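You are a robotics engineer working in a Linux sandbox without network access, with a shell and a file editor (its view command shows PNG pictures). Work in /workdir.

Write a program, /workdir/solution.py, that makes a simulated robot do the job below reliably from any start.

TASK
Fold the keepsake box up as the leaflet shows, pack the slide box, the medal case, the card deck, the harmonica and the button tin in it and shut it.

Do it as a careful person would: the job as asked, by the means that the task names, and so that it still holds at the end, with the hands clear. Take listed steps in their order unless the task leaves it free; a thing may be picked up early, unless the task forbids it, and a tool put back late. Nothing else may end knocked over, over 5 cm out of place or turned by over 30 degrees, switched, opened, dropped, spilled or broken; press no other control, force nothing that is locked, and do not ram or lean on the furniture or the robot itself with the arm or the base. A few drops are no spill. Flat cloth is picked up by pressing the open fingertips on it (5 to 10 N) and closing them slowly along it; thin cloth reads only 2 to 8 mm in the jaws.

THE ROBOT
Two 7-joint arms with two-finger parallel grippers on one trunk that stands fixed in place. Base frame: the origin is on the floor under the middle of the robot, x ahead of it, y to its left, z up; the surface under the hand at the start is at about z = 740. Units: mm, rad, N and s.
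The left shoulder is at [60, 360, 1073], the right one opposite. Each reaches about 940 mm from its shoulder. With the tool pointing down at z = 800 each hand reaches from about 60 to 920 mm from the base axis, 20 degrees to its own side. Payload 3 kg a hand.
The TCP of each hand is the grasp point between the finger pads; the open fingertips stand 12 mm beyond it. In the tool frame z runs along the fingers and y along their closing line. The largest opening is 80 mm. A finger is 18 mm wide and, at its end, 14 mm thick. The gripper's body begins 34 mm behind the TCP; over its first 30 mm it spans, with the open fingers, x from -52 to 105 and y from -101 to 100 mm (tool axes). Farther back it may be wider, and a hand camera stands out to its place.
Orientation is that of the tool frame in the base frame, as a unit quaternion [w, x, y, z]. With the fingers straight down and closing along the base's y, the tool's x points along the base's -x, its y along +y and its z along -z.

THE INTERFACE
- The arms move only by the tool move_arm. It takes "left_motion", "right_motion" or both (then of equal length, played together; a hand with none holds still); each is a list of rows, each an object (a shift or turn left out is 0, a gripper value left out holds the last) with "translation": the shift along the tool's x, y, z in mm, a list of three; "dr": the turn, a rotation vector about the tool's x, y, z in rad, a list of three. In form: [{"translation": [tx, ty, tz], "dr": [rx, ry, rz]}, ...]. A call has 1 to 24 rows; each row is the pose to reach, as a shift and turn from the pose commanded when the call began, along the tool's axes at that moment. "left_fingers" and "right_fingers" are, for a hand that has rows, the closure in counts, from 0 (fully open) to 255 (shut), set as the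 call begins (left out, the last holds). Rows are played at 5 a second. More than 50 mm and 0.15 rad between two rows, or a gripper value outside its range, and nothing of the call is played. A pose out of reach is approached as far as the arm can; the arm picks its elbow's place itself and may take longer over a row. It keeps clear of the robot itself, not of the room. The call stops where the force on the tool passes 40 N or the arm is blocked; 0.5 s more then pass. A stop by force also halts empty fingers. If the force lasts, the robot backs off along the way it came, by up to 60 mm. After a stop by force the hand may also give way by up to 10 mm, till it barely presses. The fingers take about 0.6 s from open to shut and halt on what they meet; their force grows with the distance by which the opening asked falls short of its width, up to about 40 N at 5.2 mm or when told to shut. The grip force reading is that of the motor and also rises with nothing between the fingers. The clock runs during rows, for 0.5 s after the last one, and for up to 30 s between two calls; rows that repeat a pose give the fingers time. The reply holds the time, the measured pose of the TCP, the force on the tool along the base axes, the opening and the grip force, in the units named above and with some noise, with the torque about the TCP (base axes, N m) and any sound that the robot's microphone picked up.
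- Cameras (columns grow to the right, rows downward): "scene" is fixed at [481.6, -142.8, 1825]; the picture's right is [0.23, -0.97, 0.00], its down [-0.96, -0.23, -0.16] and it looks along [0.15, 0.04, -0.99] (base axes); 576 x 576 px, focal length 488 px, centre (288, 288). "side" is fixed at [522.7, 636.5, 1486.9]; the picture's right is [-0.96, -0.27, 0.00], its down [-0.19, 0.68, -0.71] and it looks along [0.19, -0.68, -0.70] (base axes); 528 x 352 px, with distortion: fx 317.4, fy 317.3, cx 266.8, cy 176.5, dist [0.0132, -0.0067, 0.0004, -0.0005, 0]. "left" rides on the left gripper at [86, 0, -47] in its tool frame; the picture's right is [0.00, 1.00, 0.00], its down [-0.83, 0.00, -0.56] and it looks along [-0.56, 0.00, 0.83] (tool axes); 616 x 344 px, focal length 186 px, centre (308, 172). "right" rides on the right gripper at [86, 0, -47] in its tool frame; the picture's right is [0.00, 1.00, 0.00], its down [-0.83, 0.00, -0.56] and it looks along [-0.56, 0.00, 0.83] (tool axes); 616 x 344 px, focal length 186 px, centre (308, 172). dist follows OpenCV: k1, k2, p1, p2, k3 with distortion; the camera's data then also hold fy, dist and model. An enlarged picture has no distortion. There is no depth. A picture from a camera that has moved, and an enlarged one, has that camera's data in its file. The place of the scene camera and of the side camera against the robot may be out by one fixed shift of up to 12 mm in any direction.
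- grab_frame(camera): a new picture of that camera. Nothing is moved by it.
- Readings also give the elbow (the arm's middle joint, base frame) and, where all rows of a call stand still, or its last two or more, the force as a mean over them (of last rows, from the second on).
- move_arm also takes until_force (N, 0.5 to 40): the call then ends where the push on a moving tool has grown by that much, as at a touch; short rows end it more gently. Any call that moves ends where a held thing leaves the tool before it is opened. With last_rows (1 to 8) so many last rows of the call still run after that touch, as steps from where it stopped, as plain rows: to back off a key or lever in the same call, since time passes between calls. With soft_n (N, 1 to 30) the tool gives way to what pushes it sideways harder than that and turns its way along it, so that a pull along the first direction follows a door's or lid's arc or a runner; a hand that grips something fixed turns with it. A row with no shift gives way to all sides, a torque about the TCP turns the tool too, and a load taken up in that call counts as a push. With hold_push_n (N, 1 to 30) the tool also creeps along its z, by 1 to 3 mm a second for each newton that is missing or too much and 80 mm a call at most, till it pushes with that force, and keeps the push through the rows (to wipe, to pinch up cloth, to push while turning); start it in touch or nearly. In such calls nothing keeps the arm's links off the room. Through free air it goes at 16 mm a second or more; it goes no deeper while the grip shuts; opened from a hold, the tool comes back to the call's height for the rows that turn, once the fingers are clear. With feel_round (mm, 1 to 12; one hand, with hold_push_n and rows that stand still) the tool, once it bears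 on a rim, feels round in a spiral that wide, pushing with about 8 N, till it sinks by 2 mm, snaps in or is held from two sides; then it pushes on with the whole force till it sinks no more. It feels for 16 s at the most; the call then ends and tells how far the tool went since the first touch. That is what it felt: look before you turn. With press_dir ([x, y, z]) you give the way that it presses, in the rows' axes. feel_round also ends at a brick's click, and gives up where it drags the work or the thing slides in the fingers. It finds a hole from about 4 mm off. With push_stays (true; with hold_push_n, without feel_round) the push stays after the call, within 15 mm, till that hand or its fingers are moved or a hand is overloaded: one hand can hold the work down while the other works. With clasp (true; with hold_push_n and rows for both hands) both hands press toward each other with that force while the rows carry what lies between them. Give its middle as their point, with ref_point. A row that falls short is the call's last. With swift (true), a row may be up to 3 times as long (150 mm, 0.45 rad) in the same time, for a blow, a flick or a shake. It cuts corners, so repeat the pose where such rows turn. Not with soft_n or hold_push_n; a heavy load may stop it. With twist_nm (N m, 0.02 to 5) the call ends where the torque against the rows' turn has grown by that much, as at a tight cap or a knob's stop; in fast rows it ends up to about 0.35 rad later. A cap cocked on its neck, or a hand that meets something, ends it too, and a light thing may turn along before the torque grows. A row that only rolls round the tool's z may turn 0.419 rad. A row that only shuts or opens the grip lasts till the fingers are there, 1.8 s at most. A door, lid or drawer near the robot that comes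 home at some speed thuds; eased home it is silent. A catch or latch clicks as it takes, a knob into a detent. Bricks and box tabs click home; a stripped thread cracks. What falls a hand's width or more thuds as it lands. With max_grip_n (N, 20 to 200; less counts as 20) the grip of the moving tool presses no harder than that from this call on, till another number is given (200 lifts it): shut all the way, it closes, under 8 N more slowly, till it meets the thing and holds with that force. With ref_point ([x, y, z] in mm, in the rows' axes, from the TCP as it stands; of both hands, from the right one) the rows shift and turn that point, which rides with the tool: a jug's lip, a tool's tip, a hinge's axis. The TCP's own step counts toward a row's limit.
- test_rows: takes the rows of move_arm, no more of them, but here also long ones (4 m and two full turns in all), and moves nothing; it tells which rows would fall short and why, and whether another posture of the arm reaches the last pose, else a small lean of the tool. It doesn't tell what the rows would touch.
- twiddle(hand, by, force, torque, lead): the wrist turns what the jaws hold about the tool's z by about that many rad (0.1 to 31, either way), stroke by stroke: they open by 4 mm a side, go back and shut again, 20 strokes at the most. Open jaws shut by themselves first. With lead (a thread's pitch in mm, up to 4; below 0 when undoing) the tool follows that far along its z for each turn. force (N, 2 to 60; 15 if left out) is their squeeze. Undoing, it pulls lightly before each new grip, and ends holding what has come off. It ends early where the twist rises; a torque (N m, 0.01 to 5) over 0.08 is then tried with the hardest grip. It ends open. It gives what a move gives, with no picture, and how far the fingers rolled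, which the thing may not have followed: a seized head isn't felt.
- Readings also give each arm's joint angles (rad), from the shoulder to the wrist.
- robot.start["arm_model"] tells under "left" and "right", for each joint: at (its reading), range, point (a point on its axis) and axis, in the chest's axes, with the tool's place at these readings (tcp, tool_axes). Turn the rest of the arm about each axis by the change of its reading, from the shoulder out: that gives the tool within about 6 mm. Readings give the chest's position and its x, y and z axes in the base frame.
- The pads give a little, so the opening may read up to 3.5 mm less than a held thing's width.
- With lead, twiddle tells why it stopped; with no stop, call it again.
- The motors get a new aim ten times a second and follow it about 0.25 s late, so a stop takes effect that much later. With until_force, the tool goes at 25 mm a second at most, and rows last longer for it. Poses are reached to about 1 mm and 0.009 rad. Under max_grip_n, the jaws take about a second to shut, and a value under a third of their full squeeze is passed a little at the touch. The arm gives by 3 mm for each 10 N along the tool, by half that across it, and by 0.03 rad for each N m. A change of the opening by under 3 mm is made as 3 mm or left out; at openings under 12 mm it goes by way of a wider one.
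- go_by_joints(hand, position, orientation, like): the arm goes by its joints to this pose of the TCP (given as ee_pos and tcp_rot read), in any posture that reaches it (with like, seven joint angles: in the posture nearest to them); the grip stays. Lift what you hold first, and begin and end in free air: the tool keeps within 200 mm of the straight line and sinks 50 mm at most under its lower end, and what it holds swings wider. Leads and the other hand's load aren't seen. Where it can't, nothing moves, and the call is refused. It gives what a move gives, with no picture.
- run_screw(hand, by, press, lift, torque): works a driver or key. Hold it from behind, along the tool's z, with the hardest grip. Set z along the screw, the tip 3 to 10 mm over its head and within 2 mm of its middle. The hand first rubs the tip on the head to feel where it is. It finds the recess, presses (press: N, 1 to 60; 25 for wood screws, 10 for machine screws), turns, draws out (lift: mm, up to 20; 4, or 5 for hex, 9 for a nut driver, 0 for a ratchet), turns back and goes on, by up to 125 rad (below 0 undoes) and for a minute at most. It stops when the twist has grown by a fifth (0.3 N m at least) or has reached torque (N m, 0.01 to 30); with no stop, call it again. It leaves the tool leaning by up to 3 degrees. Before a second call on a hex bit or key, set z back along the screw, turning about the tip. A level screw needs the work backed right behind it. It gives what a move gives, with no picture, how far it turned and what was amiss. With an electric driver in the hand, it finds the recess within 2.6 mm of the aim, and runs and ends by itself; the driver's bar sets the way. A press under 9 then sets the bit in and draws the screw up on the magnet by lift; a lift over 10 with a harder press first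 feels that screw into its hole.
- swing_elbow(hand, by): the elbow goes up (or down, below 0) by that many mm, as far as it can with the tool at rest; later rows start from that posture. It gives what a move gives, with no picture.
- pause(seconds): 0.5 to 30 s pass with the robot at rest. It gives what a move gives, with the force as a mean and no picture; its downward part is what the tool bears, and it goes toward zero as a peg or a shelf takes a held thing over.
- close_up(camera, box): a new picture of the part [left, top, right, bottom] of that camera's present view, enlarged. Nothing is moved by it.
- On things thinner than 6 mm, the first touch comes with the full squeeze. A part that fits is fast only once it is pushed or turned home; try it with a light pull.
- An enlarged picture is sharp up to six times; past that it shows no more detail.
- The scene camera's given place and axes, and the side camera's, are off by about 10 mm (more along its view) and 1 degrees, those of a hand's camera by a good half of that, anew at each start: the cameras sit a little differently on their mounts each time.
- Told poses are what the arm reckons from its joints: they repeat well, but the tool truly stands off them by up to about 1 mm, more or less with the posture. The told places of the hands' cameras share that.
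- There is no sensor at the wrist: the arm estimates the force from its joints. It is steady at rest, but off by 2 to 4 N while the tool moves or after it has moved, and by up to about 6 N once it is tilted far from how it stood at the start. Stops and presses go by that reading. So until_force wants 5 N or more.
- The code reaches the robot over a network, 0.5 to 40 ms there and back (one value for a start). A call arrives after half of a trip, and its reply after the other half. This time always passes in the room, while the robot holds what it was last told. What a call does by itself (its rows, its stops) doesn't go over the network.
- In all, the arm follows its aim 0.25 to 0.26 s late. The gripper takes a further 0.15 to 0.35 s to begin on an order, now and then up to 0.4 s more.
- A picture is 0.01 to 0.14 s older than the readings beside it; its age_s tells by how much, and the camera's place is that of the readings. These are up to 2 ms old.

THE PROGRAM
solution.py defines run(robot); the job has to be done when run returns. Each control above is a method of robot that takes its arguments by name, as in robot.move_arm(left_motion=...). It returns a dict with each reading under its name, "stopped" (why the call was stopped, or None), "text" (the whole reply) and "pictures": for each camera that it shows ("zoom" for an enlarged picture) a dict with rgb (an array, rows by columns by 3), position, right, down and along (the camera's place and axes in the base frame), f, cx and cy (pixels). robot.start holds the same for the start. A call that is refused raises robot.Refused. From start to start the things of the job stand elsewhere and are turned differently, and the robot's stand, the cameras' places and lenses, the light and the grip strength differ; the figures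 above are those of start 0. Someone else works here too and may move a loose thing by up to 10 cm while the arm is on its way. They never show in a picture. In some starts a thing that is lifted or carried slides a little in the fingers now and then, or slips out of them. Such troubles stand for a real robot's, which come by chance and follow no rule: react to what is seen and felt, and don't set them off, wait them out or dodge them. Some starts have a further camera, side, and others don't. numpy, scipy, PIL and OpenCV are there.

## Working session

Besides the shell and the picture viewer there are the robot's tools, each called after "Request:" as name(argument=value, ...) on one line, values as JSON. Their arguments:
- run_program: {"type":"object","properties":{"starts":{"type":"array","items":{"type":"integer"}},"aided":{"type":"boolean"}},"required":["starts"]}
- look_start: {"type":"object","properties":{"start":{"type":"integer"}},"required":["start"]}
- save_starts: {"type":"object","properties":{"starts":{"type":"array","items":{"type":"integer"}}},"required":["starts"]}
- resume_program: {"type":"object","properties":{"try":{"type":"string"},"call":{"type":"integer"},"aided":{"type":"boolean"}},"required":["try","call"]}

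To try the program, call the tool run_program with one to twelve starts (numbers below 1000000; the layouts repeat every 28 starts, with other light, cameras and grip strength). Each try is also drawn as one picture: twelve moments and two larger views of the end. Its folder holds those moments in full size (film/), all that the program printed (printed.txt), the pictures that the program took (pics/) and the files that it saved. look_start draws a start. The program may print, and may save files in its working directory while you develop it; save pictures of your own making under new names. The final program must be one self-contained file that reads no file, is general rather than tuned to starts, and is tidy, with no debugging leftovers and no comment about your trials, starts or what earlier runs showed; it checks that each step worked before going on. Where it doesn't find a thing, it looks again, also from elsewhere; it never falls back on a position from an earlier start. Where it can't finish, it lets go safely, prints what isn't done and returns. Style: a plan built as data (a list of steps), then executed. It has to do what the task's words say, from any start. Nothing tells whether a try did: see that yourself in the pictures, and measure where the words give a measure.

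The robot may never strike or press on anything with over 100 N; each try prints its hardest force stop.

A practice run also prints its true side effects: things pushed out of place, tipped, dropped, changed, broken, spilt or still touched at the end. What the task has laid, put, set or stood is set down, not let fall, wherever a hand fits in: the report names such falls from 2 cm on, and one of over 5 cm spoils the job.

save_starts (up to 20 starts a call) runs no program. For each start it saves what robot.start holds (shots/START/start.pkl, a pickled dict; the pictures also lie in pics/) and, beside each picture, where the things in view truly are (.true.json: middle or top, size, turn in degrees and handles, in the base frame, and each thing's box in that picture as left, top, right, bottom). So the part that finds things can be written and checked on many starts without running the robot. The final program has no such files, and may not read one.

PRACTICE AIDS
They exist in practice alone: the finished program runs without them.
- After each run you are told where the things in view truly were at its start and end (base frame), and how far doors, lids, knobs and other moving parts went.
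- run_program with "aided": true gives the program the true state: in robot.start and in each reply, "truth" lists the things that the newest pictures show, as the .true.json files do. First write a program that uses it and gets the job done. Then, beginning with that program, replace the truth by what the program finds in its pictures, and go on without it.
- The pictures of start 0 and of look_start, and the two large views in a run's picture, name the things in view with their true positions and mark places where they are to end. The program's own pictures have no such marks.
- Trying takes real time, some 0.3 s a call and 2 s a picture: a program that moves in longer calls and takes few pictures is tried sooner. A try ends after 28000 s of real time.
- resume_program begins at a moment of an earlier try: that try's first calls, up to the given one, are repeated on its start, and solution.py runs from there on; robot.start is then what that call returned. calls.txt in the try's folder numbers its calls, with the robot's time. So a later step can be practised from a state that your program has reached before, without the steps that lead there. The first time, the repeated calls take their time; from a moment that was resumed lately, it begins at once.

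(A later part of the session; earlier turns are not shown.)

```bash
cd /workdir && cp -r src src_090 && for s in 0 7 9 1 2 3 4 6 8 40; do echo "== $s"; grep -E "STOP|extra|CHEAT|FAILED|GAVE|REFUSED|> let_go|> seek" runs/090_start$s/log.txt | grep -v "held thing left" | grep -v "changed by as much" | cut -c1-230; done
```

```text
== 0
#109 131s   STOP move_arm stopped in row 2 (right hand): the force on the tool passed its limit at 45 N (the readings are | T 681 -170 12 NS=8
#144 171s   STOP move_arm stopped in row 3 (right hand): the force on the tool passed its limit at 43 N (the readings are | T 681 -170 12 NS=28
#309 364s   STOP move_arm stopped in row 1 (left hand): the force on the tool passed its limit at 86 N (the readings are  | T 473 -21 -30 FL=1 NS=68 NW=1 FS=68 FWg=1
#309 364s  > let_go
#502 639s   STOP move_arm stopped in row 3 (right hand): the force on the tool passed its limit at 40 N (the readings are | T 601 -28 0 WT=11 IW=-1 NS=88 nfe=82 nbe=86 FS=86 ffe=81 fbe=88
#655 831s   extra {'heard': 'click, click'}
#794 992s   STOP move_arm stopped in row 3 (left hand): the force on the tool passed its limit at 40 N (the readings are  | T 598 -28 -1 FL=1 NS=90 nbe=85 NW=1 FS=90 fbe=87 FWg=162
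== 7
#62 80s   STOP move_arm stopped in row 6 (left hand): the force on the tool passed its limit at 40 N (the readings are  | T 644 -73 -16 
#94 118s   STOP move_arm stopped in row 2 (right hand): the force on the tool passed its limit at 40 N (the readings are | T 646 -73 -16 NS=8
#129 158s   STOP move_arm stopped in row 2 (right hand): the force on the tool passed its limit at 43 N (the readings are | T 649 -73 -16 NS=29
#495 628s   STOP move_arm stopped in row 2 (right hand): the force on the tool passed its limit at 40 N (the readings are | T 594 -31 1 WT=12 IW=9 NS=90 nfe=83 nbe=87 FS=90 ffe=83 fbe=87
#610 782s   extra {'heard': 'click, click'}
#779 973s   STOP move_arm stopped in row 3 (left hand): the force on the tool passed its limit at 48 N (the readings are  | T 591 -32 2 NS=90 nbe=86 NW=24 FS=90 fbe=86 FWg=96
#808 1005s   STOP move_arm stopped in row 3 (left hand): the force on the tool passed its limit at 47 N (the readings are  | T 597 -32 2 NS=90 nbe=86 NW=42 FS=90 fbe=86 FWg=96
#937 1163s   STOP move_arm stopped in row 3 (left hand): the force on the tool passed its limit at 40 N (the readings are  | T 607 -36 -1 FL=35 NS=90 nbe=86 NW=94 FS=90 fbe=86 FWg=96
== 9
#110 138s   STOP move_arm stopped in row 3 (right hand): the force on the tool passed its limit at 44 N (the readings are | T 686 -140 18 NS=6
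#145 185s   STOP move_arm stopped in row 2 (right hand): the force on the tool passed its limit at 46 N (the readings are | T 688 -139 18 NS=25
#791 1096s GAVE UP the tabs of the front wall do not catch
#791 1096s  > let_go
== 1
#643 853s   extra {'heard': 'click, click'}
#811 1074s   extra {'heard': 'thud'}
#812 1076s   extra {'heard': 'thud'}
#817 1079s   measure FAILED [0.01, 0.0, 0.0, 0.0, 0.0] 1.0s at 626 -31 1.0 err 32.4 88.2 171.0 | FW=89/nan WT=90/nan IW=90/nan NS=92/nan nfe=85/nan nbe=88/nan NW=4/nan FS=92/nan ffe=84/nan fbe=87/nan FWg=98/nan
#821 1085s   measure FAILED [0.0, 0.0, 0.0, 0.02, 0.02, 0.02, 0.18, 0.18] 0.6s at 626 -31 1.0 err 32.4 88.2 171.0 | FW=89/nan WT=90/nan IW=90/nan NS=92/nan nfe=85/nan nbe=88/nan NW=4/nan FS=92/nan ffe=84/nan fbe=87/nan FWg=98/nan
#827 1093s   measure FAILED [0.01, 0.0, 0.0, 0.0, 0.0] 0.9s at 626 -31 1.0 err 32.4 88.2 171.0 | FW=89/nan WT=90/nan IW=90/nan NS=92/nan nfe=85/nan nbe=88/nan NW=4/nan FS=92/nan ffe=84/nan fbe=87/nan FWg=98/nan
#831 1098s   measure FAILED [0.0, 0.0, 0.0, 0.03, 0.03, 0.03, 0.22, 0.22, 0.22] 0.6s at 626 -31 1.0 err 32.4 88.2 171.0 | FW=89/nan WT=90/nan IW=90/nan NS=92/nan nfe=85/nan nbe=88/nan NW=4/nan FS=92/nan ffe=84/nan fbe=87/nan FWg=9
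#837 1106s   measure FAILED [0.02, 0.0, 0.0, 0.0, 0.0] 0.9s at 626 -31 1.0 err 32.4 88.2 171.0 | FW=89/nan WT=90/nan IW=90/nan NS=92/nan nfe=85/nan nbe=88/nan NW=4/nan FS=92/nan ffe=84/nan fbe=87/nan FWg=98/nan
#841 1112s   measure FAILED [0.0, 0.0, 0.0, 0.02, 0.02, 0.02, 0.0, 0.0, 0.0] 0.7s at 626 -31 1.0 err 32.4 88.2 171.0 | FW=89/nan WT=90/nan IW=90/nan NS=92/nan nfe=85/nan nbe=88/nan NW=4/nan FS=92/nan ffe=84/nan fbe=87/nan FWg=98/n
#847 1120s   measure FAILED [0.01, 0.0, 0.0, 0.0, 0.0] 0.9s at 626 -31 1.0 err 32.4 88.2 171.0 | FW=89/nan WT=90/nan IW=90/nan NS=92/nan nfe=85/nan nbe=88/nan NW=4/nan FS=92/nan ffe=84/nan fbe=87/nan FWg=98/nan
#851 1126s   measure FAILED [0.0, 0.0, 0.0, 0.01, 0.01, 0.01, 0.3, 0.35, 0.35] 0.7s at 626 -31 1.0 err 32.4 88.2 171.0 | FW=89/nan WT=90/nan IW=90/nan NS=92/nan nfe=85/nan nbe=88/nan NW=4/nan FS=92/nan ffe=84/nan fbe=87/nan FWg=98
#857 1134s   measure FAILED [0.01, 0.0, 0.0, 0.0, 0.0] 0.9s at 626 -31 1.0 err 32.4 88.2 171.0 | FW=89/nan WT=90/nan IW=90/nan NS=92/nan nfe=85/nan nbe=88/nan NW=4/nan FS=92/nan ffe=84/nan fbe=87/nan FWg=98/nan
#861 1139s   measure FAILED [0.0, 0.0, 0.03, 0.03, 0.03, 0.09, 0.11, 0.13] 0.5s at 626 -31 1.0 err 32.4 88.2 171.0 | FW=89/nan WT=90/nan IW=90/nan NS=92/nan nfe=85/nan nbe=88/nan NW=4/nan FS=92/nan ffe=84/nan fbe=87/nan FWg=98/nan
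#861 1139s GAVE UP the blank is lost from sight
#861 1139s  > let_go
== 2
#52 62s   sight harmonica FAILED [nan nan nan] err [nan nan nan] [0.0, 0.39]
#145 177s   STOP move_arm stopped in row 2 (right hand): the force on the tool passed its limit at 44 N (the readings are | T 610 -154 26 NS=29
#681 877s   extra {'heard': 'click, click'}
#862 1095s   STOP move_arm stopped in row 2 (left hand): the force on the tool passed its limit at 45 N (the readings are  | T 592 -31 1 NS=90 nbe=86 NW=32 FS=90 fbe=87 FWg=95
#880 1114s   STOP move_arm stopped in row 3 (left hand): the force on the tool passed its limit at 40 N (the readings are  | T 600 -35 -2 NS=90 nbe=86 NW=61 FS=90 fbe=87 FWg=94
== 3
#678 896s   extra {'heard': 'click, click'}
#809 1052s   STOP move_arm stopped in row 3 (left hand): the force on the tool passed its limit at 40 N (the readings are  | T 585 -37 -1 NS=90 nbe=85 FS=90 fbe=86 FWg=156
#892 1161s   STOP move_arm stopped in row 1 (left hand): the force on the tool passed its limit at 42 N (the readings are  | T 604 -29 0 NS=92 nbe=85 NW=13 FS=90 fbe=86 FWg=96
#928 1217s   STOP move_arm stopped in row 3 (left hand): the force on the tool passed its limit at 43 N (the readings are  | T 607 -30 0 NS=92 nbe=85 NW=38 FS=90 fbe=86 FWg=96
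#1023 1349s   STOP move_arm stopped in row 3 (left hand): the force on the tool passed its limit at 40 N (the readings are  | T 613 -34 -2 FL=30 NS=92 nbe=85 NW=94 FS=90 fbe=86 FWg=96
#1234 1634s   STOP move_arm stopped in row 6 (right hand): the arm was blocked (forearm on something outside); the commande | T 621 -212 0 WT=90 BW=86 LID=9 FL=45 NS=90 nbe=89 NW=94 fbe=89 FWg=96
#1234 1634s   extra {'the right forearm leant on something, up to 14 N': ''}
#1234 1634s  > let_go
== 4
#575 785s   extra {'heard': 'click, click'}
#810 1125s   STOP move_arm stopped in row 3 (left hand): the force on the tool passed its limit at 45 N (the readings are  | T 602 -32 0 NS=90 nbe=86 NW=52 FS=90 fbe=84 FWg=98
#988 1350s   sight harmonica FAILED [567.2  37.8  -1. ] err [30.2 -0.2 -0. ] [-0.15]
#988 1350s  > seek harmonica
#991 1352s   sight harmonica FAILED [567.2  37.8  -1. ] err [30.2 -0.2 -0. ] [-0.05]
#998 1362s   sight harmonica FAILED [539.2  71.1 -49.5] err [  2.2  33.1 -48.5] [0.23]
#998 1362s  > seek harmonica
#1001 1366s   sight harmonica FAILED [539.2  71.1 -49.5] err [  2.2  33.1 -48.5] [0.04]
#1004 1369s   sight harmonica FAILED [539.2  71.1 -49.5] err [  2.2  33.1 -48.5] [-0.14]
#1007 1373s   sight harmonica FAILED [539.2  71.1 -49.5] err [  2.2  33.1 -48.5] [-0.11]
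#1010 1377s   sight harmonica FAILED [539.2  71.1 -49.5] err [  2.2  33.1 -48.5] [0.0]
#1013 1381s   sight harmonica FAILED [539.2  71.1 -49.5] err [  2.2  33.1 -48.5] [0.24]
#1013 1381s GAVE UP the harmonica is lost from sight
#1013 1381s  > let_go
== 6
#84 105s   STOP move_arm stopped in row 3 (right hand): the force on the tool passed its limit at 40 N (the readings are | T 664 -59 19 
#106 128s   STOP move_arm stopped in row 1 (right hand): the force on the tool passed its limit at 40 N (the readings are | T 664 -58 19 NS=1
#653 880s   extra {'heard': 'click, click'}
#1120 1497s   STOP move_arm stopped in row 1 (right hand): the force on the tool passed its limit at 40 N (the readings are | T 592 -20 3 FW=89 WT=90 IW=89 NS=90 nfe=90 nbe=82 FS=90 ffe=90
#1120 1497s  > let_go
#1132 1513s   STOP move_arm stopped in row 1 (right hand): the force on the tool passed its limit at 40 N (the readings are | T 592 -20 3 FW=89 WT=90 IW=89 NS=90 nfe=90 nbe=82 FS=90 ffe=90
#1132 1513s  > let_go
== 8
#437 569s   STOP move_arm stopped in row 3 (right hand): the force on the tool passed its limit at 44 N (the readings are | T 602 -29 0 WT=6 IW=-1 NS=89 nfe=83 nbe=87 FS=89 ffe=83 fbe=87
#502 655s   STOP move_arm stopped in row 3 (right hand): the force on the tool passed its limit at 40 N (the readings are | T 603 -29 0 WT=22 NS=89 nfe=83 nbe=87 FS=89 ffe=82 fbe=86
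#618 818s   extra {'heard': 'click, click'}
== 40
#619 842s   extra {'heard': 'click, click'}
#972 1335s   STOP move_arm stopped in row 3 (right hand): the force on the tool passed its limit at 40 N (the readings are | T 594 -27 1 FL=39 NS=91 nbe=88 NW=95 FS=91 fbe=87 FWg=97
```

```bash
cd /workdir && cat src/a_base.py src/b_model.py
```

```text
"""Fold the keepsake box, pack the five keepsakes in it and shut it.

Lengths are in mm, angles in degrees, forces in N. All is worked out for a blank whose lid
lies to the robot's left; for one that lies the other way round, the room is mirrored.

The blank's own frame has its origin on the table under the middle of the base, x across the
blank (away from the robot) and y along it, from the front wall to the lid.
"""
from collections import namedtuple

import cv2
import numpy as np
from scipy.spatial.transform import Rotation

TABLE = 740.0
HANDS = ('left', 'right')
OTHER = {'left': 'right', 'right': 'left'}
SIDE = {'left': 1, 'right': -1}
SHOULDER = {hand: np.array([60.0, 360.0 * SIDE[hand], 1073.0]) for hand in HANDS}
REACH = 775.0                       # from the shoulder, in plan, with the fingers on the table
DOWN = np.diag([-1.0, 1.0, -1.0])   # fingers down, closing along y, camera toward the robot
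UP = np.array([0.0, 0.0, 1.0])
TIP = 11.7                          # the fingertips' end, beyond the TCP
FINGER = 13.5                       # a fingertip's thickness
HALF_FINGER = 8.75                  # half its width


class Stopped(Exception):
    """A move ended short of its goal."""


class GiveUp(Exception):
    """A step could not be done."""


def turn(axis, angle):
    """The rotation by angle about a unit axis."""
    x, y, z = axis
    cross = np.array([[0, -z, y], [z, 0, -x], [-y, x, 0]], float)
    angle = np.radians(angle)
    return np.eye(3) + np.sin(angle) * cross + (1 - np.cos(angle)) * cross @ cross


def rx(angle):
    return turn((1, 0, 0), angle)


def ry(angle):
    return turn((0, 1, 0), angle)


def rz(angle):
    return turn((0, 0, 1), angle)


def unit(angle):
    return np.array([np.cos(np.radians(angle)), np.sin(np.radians(angle))])


def heading(vector):
    return float(np.degrees(np.arctan2(vector[1], vector[0])))


def wrap(angle, period=360.0):
    return (angle + period / 2) % period - period / 2


def reach(hand, point):
    return float(np.linalg.norm((np.asarray(point)[:2] - SHOULDER[hand][:2])))


def tip_pose(point, rotation, x=0.0, y=0.0):
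    """The pose that brings the point (x, y) of the plane of the fingertips to point."""
    return np.asarray(point, float) - rotation @ [x, y, TIP], rotation


def raised(pose, height):
    return pose[0] + UP * height, pose[1]


# ---------------------------------------------------------------------------------- the arms

class Arms:
    """Moves the hands to poses (position, rotation) given in the base frame."""

    def __init__(self, robot):
        self.robot = robot
        self.reply = robot.start
        self.flip = np.eye(3)
        self.name = {hand: hand for hand in HANDS}
        self.aim = {hand: self.pose(hand) for hand in HANDS}
        self.clicks = 0

    def mirror(self):
        """From now on, see the room mirrored left to right."""
        self.flip = np.diag([1.0, -1.0, 1.0])
        self.name = OTHER
        old = self.aim
        self.aim = {OTHER[hand]: (self.flip @ p, self.flip @ r @ self.flip) for hand, (p, r) in old.items()}

    def read(self, hand, what):
        return self.reply[f'{self.name[hand]}_{what}']

    def pose(self, hand):
        w, x, y, z = self.read(hand, 'tcp_rot')
        rotation = Rotation.from_quat([x, y, z, w]).as_matrix()
        return self.flip @ self.read(hand, 'ee_pos'), self.flip @ rotation @ self.flip

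    def force(self, hand):
        return self.flip @ self.read(hand, 'contact_force')

    def gap(self, hand):
        return self.read(hand, 'finger_gap')

    def call(self, control, **options):
        self.reply = getattr(self.robot, control)(**options)
        self.clicks += str(self.reply.get('heard', '')).count('click')

    def pause(self, seconds):
        self.call('pause', seconds=seconds)
        if self.reply['stopped']:
            self.aim = {hand: self.pose(hand) for hand in HANDS}
            raise Stopped(self.reply['stopped'])

    def picture(self, hand):
        """A picture from the hand at rest in free air."""
        self.pause(0.5)
        self.aim[hand] = self.pose(hand)
        return self.robot.grab_frame(camera=self.name[hand])['pictures'][self.name[hand]]

    def play(self, hand, poses, gap=None, **options):
        """One call of move_arm, with a row for each pose."""
        name = self.name[hand]
        if gap is not None:
            options[f'{name}_fingers'] = int(round(255 * (1 - np.clip(gap, 0, 80) / 80)))
        for _ in range(10):
            origin, axes = self.aim[hand]
            rows = [{'translation': (self.flip @ axes.T @ (p - origin)).tolist(),
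                     'dr': Rotation.from_matrix(self.flip @ axes.T @ r @ self.flip).as_rotvec().tolist()}
                    for p, r in poses]
            self.call('move_arm', **{f'{name}_motion': rows}, **options)
            why = self.reply['stopped']
            if not why and any(key.startswith(name) and 'out of reach' in key for key in self.reply):
                why = 'out of reach'
            if not why:
                self.aim[hand] = poses[-1]
                return
            here = self.aim[hand] = self.pose(hand)
            if 'held thing left' not in why:
                break
            nearest = np.argmin([np.linalg.norm(p - here[0]) + 100 * np.linalg.norm(r - here[1]) for p, r in poses])
            poses = poses[nearest:]
        raise Stopped(why)

    def move(self, hand, poses, gap=None, step=40.0, swing=7.5, **options):
        """Go through the poses in straight lines, in rows of at most step mm and swing degrees."""
        rows = []
        p0, r0 = self.aim[hand]
        for p, r in poses:
            spin = Rotation.from_matrix(r0.T @ r).as_rotvec()
            span = max(np.linalg.norm(p - p0) / step, np.degrees(np.linalg.norm(spin)) / swing)
            count = max(1, int(np.ceil(span - 1e-6)))
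            for part in np.arange(1, count + 1) / count:
                rows.append((p0 + (p - p0) * part, r0 @ Rotation.from_rotvec(spin * part).as_matrix()))
            p0, r0 = p, r
        for first in range(0, len(rows), 24):
            self.play(hand, rows[first:first + 24], gap, **options)

    def shift(self, hand, offset, gap=None, **options):
        p, r = self.aim[hand]
        self.move(hand, [(p + offset, r)], gap, **options)

    def grip(self, hand, gap, rows=4, **options):
        """Open or shut the fingers. A jolt as they meet something is no reason to stop."""
        pose = self.aim[hand]
        try:
            self.play(hand, [pose] * rows, gap, **options)
        except Stopped:
            self.play(hand, [pose] * rows, gap, **options)

    def touch(self, hand, pose, force=7):
        """Go slowly to pose; True if the hand met something on the way."""
        try:
            self.move(hand, [pose], step=5, until_force=force)
        except Stopped:
            return True
        return False

    def inward(self, hand):
        way = (SHOULDER[hand] - self.aim[hand][0]) * [1, 1, 0]
        return way / np.linalg.norm(way)

    def trim(self, hand, wanted, limit):
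        """The shift that brings the force on the tool toward wanted, given how the arm yields."""
        shift = (self.force(hand) - wanted) * [0.13, 0.13, 0.3]
        shift -= 0.22 * shift[2] * self.inward(hand)
        return shift * min(1.0, limit / (np.linalg.norm(shift) + 1e-9))

    def bear(self, hand, wanted, limit=3.5, steps=12):
        """Sink in small steps till the force on the tool is as wanted."""
        for _ in range(steps):
            if self.force(hand)[2] > wanted[2] - 2:
                return
            self.shift(hand, self.trim(hand, wanted, limit))

    def rise(self, hand, height, gap=None):
        """Go straight up out of a contact."""
        self.shift(hand, UP * height, gap)
        self.aim[hand] = self.pose(hand)

    def lift(self, hand, height, gap=None):
        """Rise till the TCP is at least height above the table."""
        rise = TABLE + height - self.aim[hand][0][2]
        if rise > 1:
            self.shift(hand, UP * rise, gap)

    def travel(self, hand, pose, gap=None, height=105.0):
        """Go to pose over the top of everything, turning the wrist by way of its middle."""
        p0, r0 = self.aim[hand]
        p1, r1 = pose
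        way = []
        if p0[2] < TABLE + height - 1:
            self.lift(hand, height)
            p0 = self.aim[hand][0]
        above = np.append(p1[:2], max(p1[2], TABLE + height))
        start, end = heading(-r0[:, 0]), heading(-r1[:, 0])
        if abs(end - start) > 130:
            way.append(((p0 + above) / 2, rz((start + end) / 2) @ DOWN))
        way.append((above, r1))
        if above[2] > p1[2]:
            way.append(pose)
        self.move(hand, way, gap)

    def park(self, hand):
        """Wait to the side, where the other arm has room. Going by the joints also sets the elbow straight."""
        name, spot = self.name[hand], np.array([350.0, 410.0 * SIDE[hand], TABLE + 230])
        if np.linalg.norm(self.aim[hand][0] - spot) < 8:
            return
        self.lift(hand, 130)
        swing = -0.17 * SIDE[name]
        try:
            self.call('go_by_joints', hand=name, position=(self.flip @ spot).tolist(), orientation=[0, 0, 1, 0],
                      like=[swing, -0.68, 0, 2.98, 0, 0.85, swing])
        except self.robot.Refused:
            self.travel(hand, (spot, DOWN))
        self.aim[hand] = self.pose(hand)
        if self.reply['stopped']:
            raise Stopped(self.reply['stopped'])

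    def take_turn(self, hand):
        """Get the other arm out of the way, and straighten this one if its elbow has wandered."""
        self.park(OTHER[hand])
        self.straighten(hand)

    def straighten(self, hand):
        if abs(self.read(hand, 'joint angles')[2]) > 0.7:
            self.park(hand)


# --------------------------------------------------------------------------------- the blank

Panel = namedtuple('Panel', 'parent hinge out length pieces')     # the pieces are convex outlines


def both_halves(half):
    return half + [(-x, y) for x, y in reversed(half)]


def cut_blank():
    """The panels of the flat blank, each after the one that it hangs on."""
    def strip(parent, start, end, half_widths, *more):
        outline = both_halves(list(zip(half_widths, (start, end))))
        return Panel(parent, (0, start), (0, np.sign(end)), abs(end - start), [outline, *more])

    tabs = [[(s * 38, -212), (s * 73, -212), (s * 73, -217), (s * 38, -217)] for s in (-1, 1)]
    panels = {
        'base': Panel(None, None, None, None, [both_halves([(101.6, -106.5), (101.6, 106.5)])]),
        'front wall': strip('base', -106.5, -157.6, (101.6, 101.6)),
        'wall top': strip('front wall', -157.6, -164.1, (98.8, 98.8)),
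        'inner wall': strip('wall top', -164.1, -214.0, (99.0, 96.2), *tabs),
        'back wall': strip('base', 106.5, 157.6, (101.6, 101.6)),
        'lid': strip('back wall', 157.6, 360.5, (97.0, 97.0)),
        'flap': strip('lid', 360.5, 404.6, (93.0, 80.5)),
    }
    for name, s in (('near', -1), ('far', 1)):
        side = [(101.6, -103.2), (153.0, -103.2), (153.0, 103.2), (101.6, 103.2)]
        panels[f'{name} side'] = Panel('base', (s * 101.6, 0), (s, 0), 51.4, [[(s * x, y) for x, y in side]])
        for end, e in (('front', -1), ('back', 1)):
            ear = [(104.8, 103.2), (150.8, 103.2), (150.8, 144.0), (140.5, 163.0), (104.8, 163.0)]
            panels[f'{name} {end} ear'] = Panel(f'{name} side', (s * 127, e * 103.2), (0, e), 59.8,
                                                [[(s * x, e * y) for x, y in ear]])
        wing = [(97.0, 163.0), (114.0, 171.5), (129.0, 190.0), (140.2, 212.0), (140.2, 338.5), (97.0, 355.5)]
        panels[f'{name} wing'] = Panel('lid', (s * 97, 240), (s, 0), 43.2, [[(s * x, y) for x, y in wing]])
    return panels


PANELS = cut_blank()
HINGES = [name for name, panel in PANELS.items() if panel.parent]
INDEX = {name: 3 + i for i, name in enumerate(HINGES)}     # a state is x, y, yaw and the hinges' angles
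HALF_CARD = 1.5


def rim(outline, spacing=9.0):
    """Points round a panel's outline, the outline's direction at each, and which are corners."""
    corners = np.array([(x, y, 0.0) for x, y in outline])
    points, ways, is_corner = [], [], []
    for a, b in zip(corners, np.roll(corners, -1, axis=0)):
        length = np.linalg.norm(b - a)
        count = max(2, int(round(length / spacing)))
        points += [a + (b - a) * i / count for i in range(count)]
        ways += [(b - a) / length] * count
        is_corner += [True] + [False] * (count - 1)
    return np.array(points), np.array(ways), np.array(is_corner)


RIMS = [(i, rim(outline)) for i, panel in enumerate(PANELS.values()) for outline in panel.pieces]
RIM_POINT, RIM_WAY, RIM_CORNER = (np.concatenate(part) for part in zip(*(parts for _, parts in RIMS)))
RIM_PANEL = np.concatenate([np.full(len(parts[0]), i) for i, parts in RIMS])
RIM_PARTS = np.split(np.arange(len(RIM_POINT)), np.cumsum([len(parts[0]) for _, parts in RIMS])[:-1])


def unfold(state):
    """Where each panel lies: its rotation and its offset, as two arrays."""
    placed = {'base': (rz(state[2]), np.array([state[0], state[1], TABLE + HALF_CARD]))}
    for name in HINGES:
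        panel = PANELS[name]
        rotation, offset = placed[panel.parent]
        angle = state[INDEX[name]]
        if angle:
            fold = turn((panel.out[1], -panel.out[0], 0), angle)
            hinge = np.array([*panel.hinge, 0.0])
            rotation, offset = rotation @ fold, offset + rotation @ (hinge - fold @ hinge)
        placed[name] = rotation, offset
    return tuple(np.array(part) for part in zip(*placed.values()))


def place(frames, points, panels):
    rotations, offsets = frames
    return np.einsum('nij,nj->ni', rotations[panels], points) + offsets[panels]


def faces(state):
    """The rim points of the card's lower and upper faces."""
    frames = unfold(state)
    middle = place(frames, RIM_POINT, RIM_PANEL)
    normal = HALF_CARD * frames[0][RIM_PANEL, :, 2]
    return np.stack([middle - normal, middle + normal])


def distance_to_blank(points, pose):
    """The least distance, in plan, from the points to a flat blank at pose."""
    local = (points - pose[:2]) @ rz(pose[2])[:2, :2]
    return min(np.linalg.norm(np.maximum(abs(local - middle) - half, 0), axis=1).min()
               for middle, half in (((0, 0), (153, 160)), ((0, 257), (140, 93)), ((0, 93.5), (97, 309.5))))


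class Blank:
    """What is known of the blank: where it lies and how far each crease is bent."""

    def __init__(self):
        self.state = np.zeros(3 + len(HINGES))

    def __getitem__(self, hinge):
        return float(self.state[INDEX[hinge]])

    def __setitem__(self, hinge, angle):
        self.state[INDEX[hinge]] = angle

    @property
    def yaw(self):
        return float(self.state[2])

    @property
    def axes(self):
        return rz(self.yaw)

    @property
    def height(self):
        return float(faces(self.state)[..., 2].max()) - TABLE

    def point(self, x, y, z=0.0):
        return np.array([self.state[0], self.state[1], TABLE]) + self.axes @ [x, y, z]

    def local(self, points):
        return (points - self.point(0, 0)) @ self.axes
```

```bash
cd /workdir && cat src/c_vision.py src/d_things.py src/e_pinch.py
```

```text
# ---------------------------------------------------------------------------------- the eyes

NEAR = 20.0                          # what lies nearer to a camera's plane than this is not drawn
CARD_WARMTH, CARD_GREEN = 0.54, 0.07    # the colour of card


class Camera:
    """A hand's camera: how it sits off its told place, and its colour cast."""

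    def __init__(self):
        self.mount = np.zeros(6)
        self.cast = np.zeros(2)


class View:
    """A picture of a hand's camera, with its colours as warmth (red over blue) and green."""

    def __init__(self, picture, camera, flip, tool, gap, load=()):
        self.camera = camera
        self.origin = flip @ picture['position']
        self.axes = np.array([picture['right'], picture['down'], picture['along']]) @ flip
        self.f = picture['f']
        self.centre = np.array([picture['cx'], picture['cy']]) - 0.5
        smooth = cv2.GaussianBlur(np.asarray(picture['rgb'], np.float32), (0, 0), 0.7)
        red, green, blue = np.moveaxis(np.log(smooth + 4), 2, 0)
        self.hues = red - blue, green - (red + blue) / 2
        self.glare = smooth[..., 0] > 215
        self.shape = red.shape
        self.free = ~self.hidden(tool, gap, load)
        self.classify()

    def classify(self):
        self.warmth, self.green = (hue - np.float32(cast) for hue, cast in zip(self.hues, self.camera.cast))
        self.card = (self.warmth > 0.3) & (self.green > -0.02) & (self.green < 0.22) & self.free
        self.table = (self.warmth < -0.04) & (self.green > -0.015) & (self.green < 0.14) & self.free & ~self.glare
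        evidence = np.where(self.card, 1, np.where(self.table, -1, -0.4 * self.free)).astype(np.float32)
        self.evidence = cv2.resize(evidence, None, fx=0.5, fy=0.5, interpolation=cv2.INTER_AREA)

    def balance(self, state):
        """Take the camera's colour cast from the card of the blank."""
        on_blank = (self.draw(faces(state)) > 0) & self.card
        if on_blank.sum() > 500:
            self.camera.cast = np.array([np.median(hue[on_blank]) for hue in self.hues]) - [CARD_WARMTH, CARD_GREEN]
            self.classify()

    def hidden(self, tool, gap, load):
        """The part of the picture that the hand's own fingers, and its load, may hide."""
        parts = [[(x, side * (gap / 2 + y), z) for x in (-14, 14) for y, z in ((-4, 16), (18, 16), (-4, -40), (34, -40))]
                 for side in (-1, 1)]
        mask = np.zeros(self.shape, np.uint8)
        for corners in parts + [load]:
            self.fill(mask, self.project(tool[0] + np.reshape(corners, (-1, 3)) @ tool[1].T)[0])
        return mask > 0

    def lens(self, mount=None):
        mount = self.camera.mount if mount is None else mount
        axes = Rotation.from_rotvec(mount[3:], degrees=True).as_matrix() @ self.axes
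        return self.origin + mount[:3] @ self.axes, axes

    def project(self, points, mount=None):
        """The pixels of points, and whether each lies before the camera."""
        origin, axes = self.lens(mount)
        local = (points - origin) @ axes.T
        return self.centre + self.f * local[..., :2] / np.maximum(local[..., 2:], NEAR), local[..., 2] > NEAR

    def ground(self, pixels, height=0.0):
        """The points at that height over the table which show at pixels."""
        origin, axes = self.lens()
        rays = np.insert((pixels - self.centre) / self.f, 2, 1.0, axis=-1) @ axes
        return origin + rays * (TABLE + height - origin[2]) / np.minimum(rays[..., 2:], -0.05)

    @staticmethod
    def fill(mask, pixels):
        if len(pixels) > 2:
            cv2.fillConvexPoly(mask, cv2.convexHull(np.int32(np.clip(pixels, -1900, 1900) * 16)), 1, shift=4)

    @staticmethod
    def sample(image, pixels):
        pixels = np.float32(pixels).reshape(len(pixels), -1, 2)
        return cv2.remap(np.float32(image), pixels[..., 0], pixels[..., 1], cv2.INTER_LINEAR)

    def draw(self, points, scale=1.0):
        """The blank's silhouette, from the rim points of its two faces."""
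        pixels, seen = self.project(points)
        pixels = (pixels + 0.5) * scale - 0.5
        mask = np.zeros(np.int32(np.multiply(self.shape, scale)), np.uint8)
        for part in RIM_PARTS:
            self.fill(mask, pixels[:, part][seen[:, part]])
        return mask

    def overlap(self, points):
        """How well the silhouette covers what looks like card, and nothing else."""
        return float((self.evidence * self.draw(points, 0.5)).sum())

    def outline(self, state, search):
        """Rim points on the silhouette, each with the edge that the picture shows near it."""
        points = faces(state)
        mask = self.draw(points)
        pixels, seen = self.project(points)
        middle = pixels.mean(axis=0)
        frames = unfold(state)
        way = self.project(place(frames, RIM_POINT + RIM_WAY, RIM_PANEL))[0] - self.project(points.mean(axis=0))[0]
        normal = way[:, ::-1] * [1, -1] / (np.linalg.norm(way, axis=1, keepdims=True) + 1e-9)
        spread = abs(((pixels[1] - middle) * normal).sum(axis=1, keepdims=True))
        covered = [self.sample(mask, middle + s * (spread + 2.5) * normal)[:, 0] > 0.05 for s in (1, -1)]
        normal[covered[0]] *= -1
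        upper = ((pixels[1] - pixels[0]) * normal).sum(axis=1) > 0
        edge = np.where(upper[:, None], pixels[1], pixels[0])
        inside = ((edge > search + 3) & (edge < np.array(self.shape[::-1]) - search - 4)).all(axis=1)
        keep = np.flatnonzero(seen.all(axis=0) & inside & (covered[0] != covered[1]) & ~RIM_CORNER)
        offsets = np.arange(-search - 2, search + 2.1, 0.5)
        line = edge[keep, None] + offsets[:, None] * normal[keep, None]
        if len(keep):
            free = self.sample(self.free, line).min(axis=1) > 0.5
            keep, line = keep[free], line[free]
        if not len(keep):
            return None
        warmth, card = self.sample(self.warmth, line), self.sample(self.card, line)
        level = warmth - (CARD_WARMTH + np.clip(warmth[:, 4:].min(axis=1, keepdims=True), -0.35, 0.15)) / 2
        crossing = (level[:, 3:-4] > 0) & (level[:, 4:-3] <= 0) & (card[:, :-7] > 0.5) & (card[:, 7:] < 0.5)
        best = np.where(crossing, abs(offsets[3:-4] + 0.25), 99).argmin(axis=1) + 3
        row = np.arange(len(keep))
        a, b = level[row, best], level[row, best + 1]
        offset = offsets[best] + 0.5 * a / np.maximum(a - b, 1e-6)
        found = crossing.any(axis=1)
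        local = RIM_POINT[keep] + np.where(upper[keep], HALF_CARD, -HALF_CARD)[:, None] * UP
        return Edges(self, local, RIM_PANEL[keep], normal[keep],
                     (edge[keep] * normal[keep]).sum(axis=1) + np.where(found, offset, 0), found)


class Edges(namedtuple('Edges', 'view points panels normals levels found')):
    def misfit(self, frames, mount=None):
        """By how many pixels the edges seen lie outside the model's."""
        pixels, _ = self.view.project(place(frames, self.points, self.panels), mount)
        return self.levels - (pixels * self.normals).sum(axis=1)


def ascend(score, start, steps, halvings):
    """A nearby maximum of score, by trying each of the steps both ways, then smaller ones."""
    best, top = np.array(start, float), score(start)
    for scale in 0.5 ** np.arange(halvings + 1):
        for _ in range(12):
            before = top
            for step in steps:
                for sign in (scale, -scale):
                    value = score(best + sign * step)
                    if value > top:
                        best, top = best + sign * step, value
                        break
            if top == before:
                break
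    return best, top


def coarse_pose(views, state, step, halvings):
    """Shift and turn the blank till its silhouette covers the card."""
    local = (faces(state) - [state[0], state[1], 0]) @ rz(state[2])

    def score(pose):
        points = local @ rz(pose[2]).T + [pose[0], pose[1], 0]
        return sum(view.overlap(points) for view in views)

    along = unit(state[2])
    steps = [np.array([step, 0, 0]), np.array([0, step, 0]), np.array([0, 0, step / 4]),
             np.array([*(along * step), step / 4])]
    pose, top = ascend(score, state[:3], steps, halvings)
    return np.concatenate([pose, state[3:]]), top


def coarse_angles(views, state, hinge, low, high):
    """The state with the hinge at each angle where the silhouette covers the card well, the best first."""
    trials = np.tile(state, (int((high - low) / 4) + 1, 1))
    trials[:, INDEX[hinge]] = low + 4 * np.arange(len(trials))
    scores = np.array([sum(view.overlap(points) for view in views) for points in map(faces, trials)])
    scores -= 0.05 * abs(trials - state).sum(axis=1)
    padded = np.pad(scores, 1, constant_values=-np.inf)
    peaks = np.flatnonzero((scores >= padded[:-2]) & (scores > padded[2:]))
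    return trials[peaks[np.argsort(-scores[peaks])]]


def fine_fit(views, state, doubt, camera=None):
    """Fit the state, which is known to within doubt, to the edges; given a camera, its mount too.

    Returns the state and the share of the silhouette that fits.
    """
    size = len(state)
    values = np.concatenate([state, camera.mount if camera else np.zeros(6)])
    prior = np.concatenate([state, np.zeros(6)])
    doubt = np.concatenate([doubt, [6, 6, 6, 1, 1, 1] if camera else np.zeros(6)])
    free = np.flatnonzero(doubt)
    share = 0.0

    def misfit(edges, values):
        frames = unfold(values[:size])
        return np.concatenate([e.misfit(frames, values[size:] if camera else None) for e in edges])

    for search in (7, 5, 3, 3):
        edges = [e for e in (view.outline(values[:size], search) for view in views) if e]
        if not edges:
            return values[:size], 0.0
        found = np.concatenate([e.found for e in edges])
        error = misfit(edges, values)
        slopes = np.stack([error - misfit(edges, values + 0.1 * np.eye(len(values))[i]) for i in free], axis=1) / 0.1
        change = np.zeros(len(free))
        for scale in (search / 2, search / 4, search / 4):
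            weights = found / (1 + ((error - slopes @ change) / scale) ** 2) ** 2
            change = np.linalg.solve((slopes.T * weights) @ slopes + np.diag(doubt[free] ** -2.0),
                                     (slopes.T * weights) @ error + (prior - values)[free] / doubt[free] ** 2)
        values[free] += change
        if camera:
            camera.mount = values[size:].copy()
        share = float((found & (abs(error - slopes @ change) < 1.2)).sum() / max(len(found), 30))
    return values[:size], share


def pose_doubt(shift=30.0, spin=10.0):
    return np.concatenate([[shift, shift, spin], np.zeros(len(HINGES))])


def search_blank(views, state):
    """Look for the blank all over the views, however it is turned."""
    pixels = [np.argwhere(view.card[::4, ::4])[:, ::-1] * 4.0 for view in views]
    points = np.concatenate([view.ground(p) for view, p in zip(views, pixels)])
    points = points[(abs(points[:, 0] - 650) < 300) & (abs(points[:, 1]) < 600)]
    if len(points) < 50:
        return state, 0.0
    trials = []
    for yaw in range(0, 360, 30):
        trial = state.copy()
        trial[:3] = *(np.median(points, axis=0) - rz(yaw) @ [0, 90, 0])[:2], yaw
        trials.append(coarse_pose(views, trial, 40.0, 1))
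    best = sorted(trials, key=lambda trial: -trial[1])[:4]
    state = max((coarse_pose(views, trial[0], 10.0, 1) for trial in best), key=lambda trial: trial[1])[0]
    state[2] = wrap(state[2])
    return fine_fit(views, state, pose_doubt())


# ----------------------------------------------------------------------------- the keepsakes

class Thing(namedtuple('Thing', 'length width height spot')):
    """A keepsake's size, and its spot in the box: x, y and yaw."""

    @property
    def is_round(self):
        return self.length == self.width

    @property
    def radius(self):
        return self.width / 2 if self.is_round else float(np.hypot(self.length, self.width)) / 2

    @property
    def stances(self):
        """The shapes that it can have on a table: a narrow one may come to stand on its edge."""
        return [self] + [self._replace(width=self.height, height=self.width)] * (self.width < 2 * self.height)

    def body(self, pose, floor=0.0, margin=0.0):
        """Its corners when it lies at pose (x, y, yaw), floor above the table."""
        half = np.array([self.length, self.width]) / 2 + margin
        if self.is_round:
            ring = [unit(angle) * half for angle in range(0, 360, 20)]
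        else:
            ring = [half * signs for signs in ((1, 1), (-1, 1), (-1, -1), (1, -1))]
        corners = np.array([(x, y, z) for z in (0, self.height) for x, y in ring])
        return corners @ rz(pose[2]).T + [pose[0], pose[1], TABLE + floor]

    def footprint(self, pose):
        """Points all over the part of the table that it covers."""
        grid = np.array([(x, y) for x in np.linspace(-0.5, 0.5, 7) for y in np.linspace(-0.5, 0.5, 5)])
        if self.is_round:
            grid /= np.maximum(1, 2 * np.linalg.norm(grid, axis=1, keepdims=True))
        return grid * [self.length, self.width] @ rz(pose[2])[:2, :2].T + pose[:2]


THINGS = {
    'medal case': Thing(70, 44, 20, (43, 42, 90)),
    'harmonica': Thing(100, 27, 19, (-35, 69, 0)),
    'slide box': Thing(75, 54, 21, (38, -39, 90)),
    'card deck': Thing(88, 56, 18, (-39, -35, 0)),
    'button tin': Thing(50, 50, 20, (-41, 24, 90)),
}
COLOURS = {
    'medal case': lambda warmth, green: (warmth < -0.1) & (green + 0.12 * warmth < -0.06),
    'slide box': lambda warmth, green: (warmth > 0.55) & (green > 0.23),
    'card deck': lambda warmth, green: (warmth > 0.45) & (green < -0.17),
    'button tin': lambda warmth, green: (warmth < 0.45) & (green > np.where(abs(warmth - 0.1) < 0.15, 0.14, 0.19)),
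}


def colour_of(view, name, state, edge):
    """The pixels that have the keepsake's colour, and those that plainly show something else.

    The harmonica's colour is whatever no other thing has.
    """
    on_blank = cv2.dilate(view.draw(faces(state)), np.ones((9, 9))) > 0
    off_table = view.ground(np.stack(np.indices(view.shape)[::-1], axis=-1))[..., 0] < edge + 3
    wood = view.green < 0.2 * view.warmth - 0.1
    plain = view.table | np.where(on_blank, view.card & ~wood, off_table)
    colours = {other: test(view.warmth, view.green) & view.free for other, test in COLOURS.items()}
    for other in colours.keys() - {name}:
        patches = cv2.morphologyEx(np.uint8(colours[other]), cv2.MORPH_OPEN, np.ones((4, 4)))
        plain |= cv2.dilate(cv2.morphologyEx(patches, cv2.MORPH_CLOSE, np.ones((11, 11))), np.ones((5, 5))) > 0
    return colours.get(name, ~plain & view.free), plain


def fit_thing(view, thing, colour, plain, start, floor):
    """The pose near start at which the keepsake's silhouette covers its colour, and how well."""
    around = view.project(THINGS['button tin'].body((*start, 0), floor, thing.radius + 10))[0]
    low, high = np.int32(np.clip([around.min(axis=0), around.max(axis=0)], 0, None))
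    window = np.s_[low[1]:high[1], low[0]:high[0]]
    colour, plain, free = colour[window], plain[window], view.free[window]
    if not colour.size:
        return None, 0.0
    gain, loss = np.where(colour, 1, 0.3 * (free & ~plain)), plain & ~colour

    def mask(pose, margin=0.0, top_only=False):
        corners = view.project(thing.body(pose, floor, margin))[0] - low
        drawn = np.zeros(colour.shape, np.uint8)
        view.fill(drawn, corners[len(corners) // 2 * top_only:])
        return drawn > 0

    def score(pose):
        whole, top = mask(pose), mask(pose, top_only=True)
        return float(gain[whole].sum() - 0.3 * loss[whole].sum() - 0.7 * loss[top].sum())

    steps, yaws = np.diag([6.0, 6.0, 12.0]), [0, 45, 90, 135]
    if thing.is_round:
        steps, yaws = steps[:2], yaws[:1]
    trials = [ascend(score, np.array([*start, yaw]), steps, 1) for yaw in yaws]
    pose, top = ascend(score, max(trials, key=lambda trial: trial[1])[0], steps / 2, 3)
    ring = mask(pose, 20) & ~mask(pose, 7) & free
    area = cv2.contourArea(cv2.convexHull(np.float32(view.project(thing.body(pose, floor))[0])))
    if area < 60 or not ring.any():
        return None, 0.0
    return pose, top / area - float(colour[ring].mean()) - float((~plain[ring]).mean()) / (2 if floor else 1)


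def find_thing(view, name, state, edge, allowed, floor=0.0):
    """The keepsake's pose in the view, among the places that allowed accepts, and how well it fits."""
    thing = THINGS[name]
    colour, plain = colour_of(view, name, state, edge)
    blobs = cv2.morphologyEx(np.uint8(colour), cv2.MORPH_OPEN, np.ones((2, 2) if name in COLOURS else (4, 4)))
    blobs = cv2.morphologyEx(blobs, cv2.MORPH_CLOSE, np.ones((7, 7) if name in COLOURS else (3, 3)))
    colour = colour | (blobs > 0)
    starts = []
    for contour in cv2.findContours(blobs, cv2.RETR_LIST, cv2.CHAIN_APPROX_NONE)[0]:
        ground = view.ground(cv2.convexHull(contour)[:, 0].astype(float), floor + thing.height / 2)[:, :2]
        size = cv2.contourArea(np.float32(ground)) / (thing.length * thing.width)
        middle = (ground.min(axis=0) + ground.max(axis=0)) / 2
        if 0.2 < size < 5 and allowed(middle):
            starts.append((abs(np.log(size / 1.5)), middle))
    starts.sort(key=lambda start: start[0])
    fits = [fit_thing(view, stance, colour, plain, middle, floor) for _, middle in starts[:5] for stance in thing.stances]
    return max(fits, key=lambda fit: fit[1], default=(None, 0.0))


# ------------------------------------------------------------ raising a panel with one hand

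SET = 0.587     # a crease springs back to this share of the angle that it was held at


class Crease:
    """Where a panel's crease lies, and the poses of a hand that closes across it."""

    def __init__(self, blank, name, hand):
        panel = PANELS[name]
        self.length, self.angle = panel.length, blank[name]
        if name == 'wall top':
            self.length += PANELS['inner wall'].length
            self.angle += blank['inner wall']
        self.origin = blank.point(*panel.hinge)
        self.out = blank.axes @ [*panel.out, 0]
        self.level = blank.axes @ rz(-90 * SIDE[hand] if panel.out[0] else 0) @ DOWN
        self.outer = np.sign(self.level[:, 1] @ self.out)

    def point(self, out, height):
        return self.origin + self.out * out + UP * height

    def tilted(self, tilt):
        """The hand's rotation with the outer finger raised by tilt."""
        return turn(np.cross(self.out, UP), tilt) @ self.level

    def pose(self, heel, gap, tilt):
        """The pose with the inner fingertip's far corner at heel."""
        return tip_pose(heel, self.tilted(tilt), y=-self.outer * (gap / 2 + FINGER))

    def above(self, out, height):
        return tip_pose(self.point(out, height), self.level)

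    def pinch_for(self, angle, inside, most_tilt):
        """The gap and tilt at which the outer finger holds the panel at angle."""
        along, normal = unit(angle), unit(angle - 90)
        hinge = np.array([inside, -HALF_CARD]) + HALF_CARD * normal
        contact = hinge + (self.length - 6) * along
        width = np.sqrt(max(contact @ contact - 17.5 ** 2, 0))
        tilt = heading(contact) - heading((width, 17.5))
        if tilt > most_tilt or angle > 90:
            tilt = most_tilt
            pad = 17.5 if angle < 90 + tilt else 0.0
            width = (hinge @ normal - pad * unit(tilt + 90) @ normal) / (unit(tilt) @ normal)
        return float(np.clip(width - FINGER, 0, 80)), tilt + 1


class Pinch:
    """A hand astride a crease: the inner fingertip holds the blank down, the outer one lifts the panel."""

    def __init__(self, arms, hand, crease, gain):
        self.arms, self.hand, self.crease, self.gain = arms, hand, crease, gain
        self.heel = self.zero = self.tilt = self.width = self.asked = None

    @property
    def gap(self):
        return self.arms.gap(self.hand)

    @property
    def force(self):
        return self.arms.force(self.hand) - self.zero

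    @property
    def squeeze(self):
        """The force between the outer pad and the panel's edge."""
        load = np.array([self.force @ self.crease.out, self.force[2]]) @ unit(self.tilt)
        short = self.gap - self.asked
        servo = self.arms.read(self.hand, 'finger_force') if short > 0.5 else self.gain * short
        return servo + load / 2

    def trim(self, press, pull, limit=2.5):
        return self.arms.trim(self.hand, self.zero + press * UP + pull * self.crease.out, limit)

    def put(self, tilt, width, ask=None, shift=0.0, rows=2, hold=0):
        """Tilt about the heel while the gap becomes width; ask is the gap to order."""
        poses = [self.crease.pose(self.heel + shift * part, self.width + (width - self.width) * part,
                                  self.tilt + (tilt - self.tilt) * part) for part in np.arange(1, rows + 1) / rows]
        self.tilt, self.width, self.heel = tilt, width, self.heel + shift
        self.asked = self.asked if ask is None else ask
        self.arms.play(self.hand, poses + poses[-1:] * hold, ask)

    def land(self, inside, gap, tilt):
        self.heel, self.tilt, self.width, self.asked = self.crease.point(-inside, 8), tilt, gap, gap
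        low = self.crease.pose(self.heel, gap, tilt)
        self.arms.move(self.hand, [raised(low, 45), raised(low, 12), low], gap)
        self.zero = self.arms.force(self.hand)
        self.put(tilt, gap, shift=-5.5 * UP)
        for _ in range(5):
            if self.force[2] > 3.5:
                break
            self.put(tilt, gap, shift=-1.5 * UP)

    def close(self, squeeze, shift):
        more = (squeeze - self.squeeze) / self.gain + self.gap - self.asked
        self.put(self.tilt, self.gap - 0.4, self.gap - max(3.1, more), shift, hold=1)

    def leave(self):
        self.arms.aim[self.hand] = self.arms.pose(self.hand)
        self.arms.shift(self.hand, 10 * UP)
        self.arms.rise(self.hand, 55, gap=80)

    def climb(self, press=27, pull=2):
        """Squeeze the edge of a low panel with the outer pad and tilt the hand, so that friction lifts it."""
        length, angle = self.crease.length, self.crease.angle
        edge = length * unit(angle)[0] + HALF_CARD * unit(angle)[1]
        inside = min(88.5 - edge, 50)
        span = inside + edge - FINGER
        self.land(inside, min(80, span + 5), -1.6)
        self.put(self.tilt, span, span - 2.5, hold=2)
        for _ in range(4):
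            if self.force[2] > press - 4:
                break
            self.put(self.tilt, self.gap, shift=self.trim(press, pull, 4))
        self.close(10, self.trim(press, pull))
        self.put(2, self.gap, shift=self.trim(press, pull), rows=3)
        inside = self.gap + FINGER - edge
        on_pad = np.clip(length * unit(angle)[1] - 3, -1, 16)

        def span_at(tilt):
            height = on_pad + HALF_CARD + inside * unit(tilt)[1]
            return inside * unit(tilt)[0] + np.sqrt(max(length ** 2 - height ** 2, 0))

        def lost(least):
            return self.squeeze < least and on_pad < 9

        for tilt in (5, 8, 11, 14, 17, 20, 22.5, 25, 27.5, 30):
            slack = span_at(self.tilt) - span_at(tilt)
            wanted = np.interp(tilt, [6, 14, 24], [16, 14, 11] if on_pad < 7 else [13, 12, 10]) + 0.85 * self.gain * slack
            for _ in range(3):
                if self.squeeze > wanted - 1:
                    break
                self.close(wanted, self.trim(press, pull))
                if not lost(3.5):
                    break
            if lost(2.5) or self.gap < 36:
                break
            self.put(tilt, self.gap - slack, shift=self.trim(press, pull), rows=3)
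            if lost(2.5):
                break
        if not lost(2.5):
            self.arms.pause(4)
        for _ in range(3):
            wider = min(80, self.gap + 8)
            self.put(self.tilt, wider - 1.5, wider, self.trim(press - 8, 0), rows=3)

    def sweep(self, goal, press=16):
        """Hook the outer finger under a raised panel and close the hand till the panel is at goal."""
        length, angle = self.crease.length, self.crease.angle - 4
        inside, most_tilt = length + 10, 22
        if length * unit(angle)[0] > 32 or goal < 126:
            inside, most_tilt, goal = min(50, 86 - length * unit(angle)[0]), 30, min(goal, 124)
        gap, tilt = self.crease.pinch_for(angle, inside, most_tilt)
        self.land(inside, min(80, gap + 10), max(tilt - 4, -1))
        self.put(self.tilt, self.width, shift=self.trim(press, 0, 4))
        for bent in np.linspace(angle + 6, goal, int((goal - angle) / 12) + 2):
            gap, tilt = self.crease.pinch_for(bent, inside, most_tilt)
            self.put(tilt, gap, gap + (press * unit(tilt)[1] / 2 - 4) / self.gain, self.trim(press, 1), rows=3)
        self.arms.pause(4)
        for share in (0.85, 0.7, 0.55):
            gap, _ = self.crease.pinch_for(goal * share, inside, most_tilt)
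            self.put(self.tilt, gap + 3, gap + 5, self.trim(press - 5, 0), rows=3)
        return goal
```

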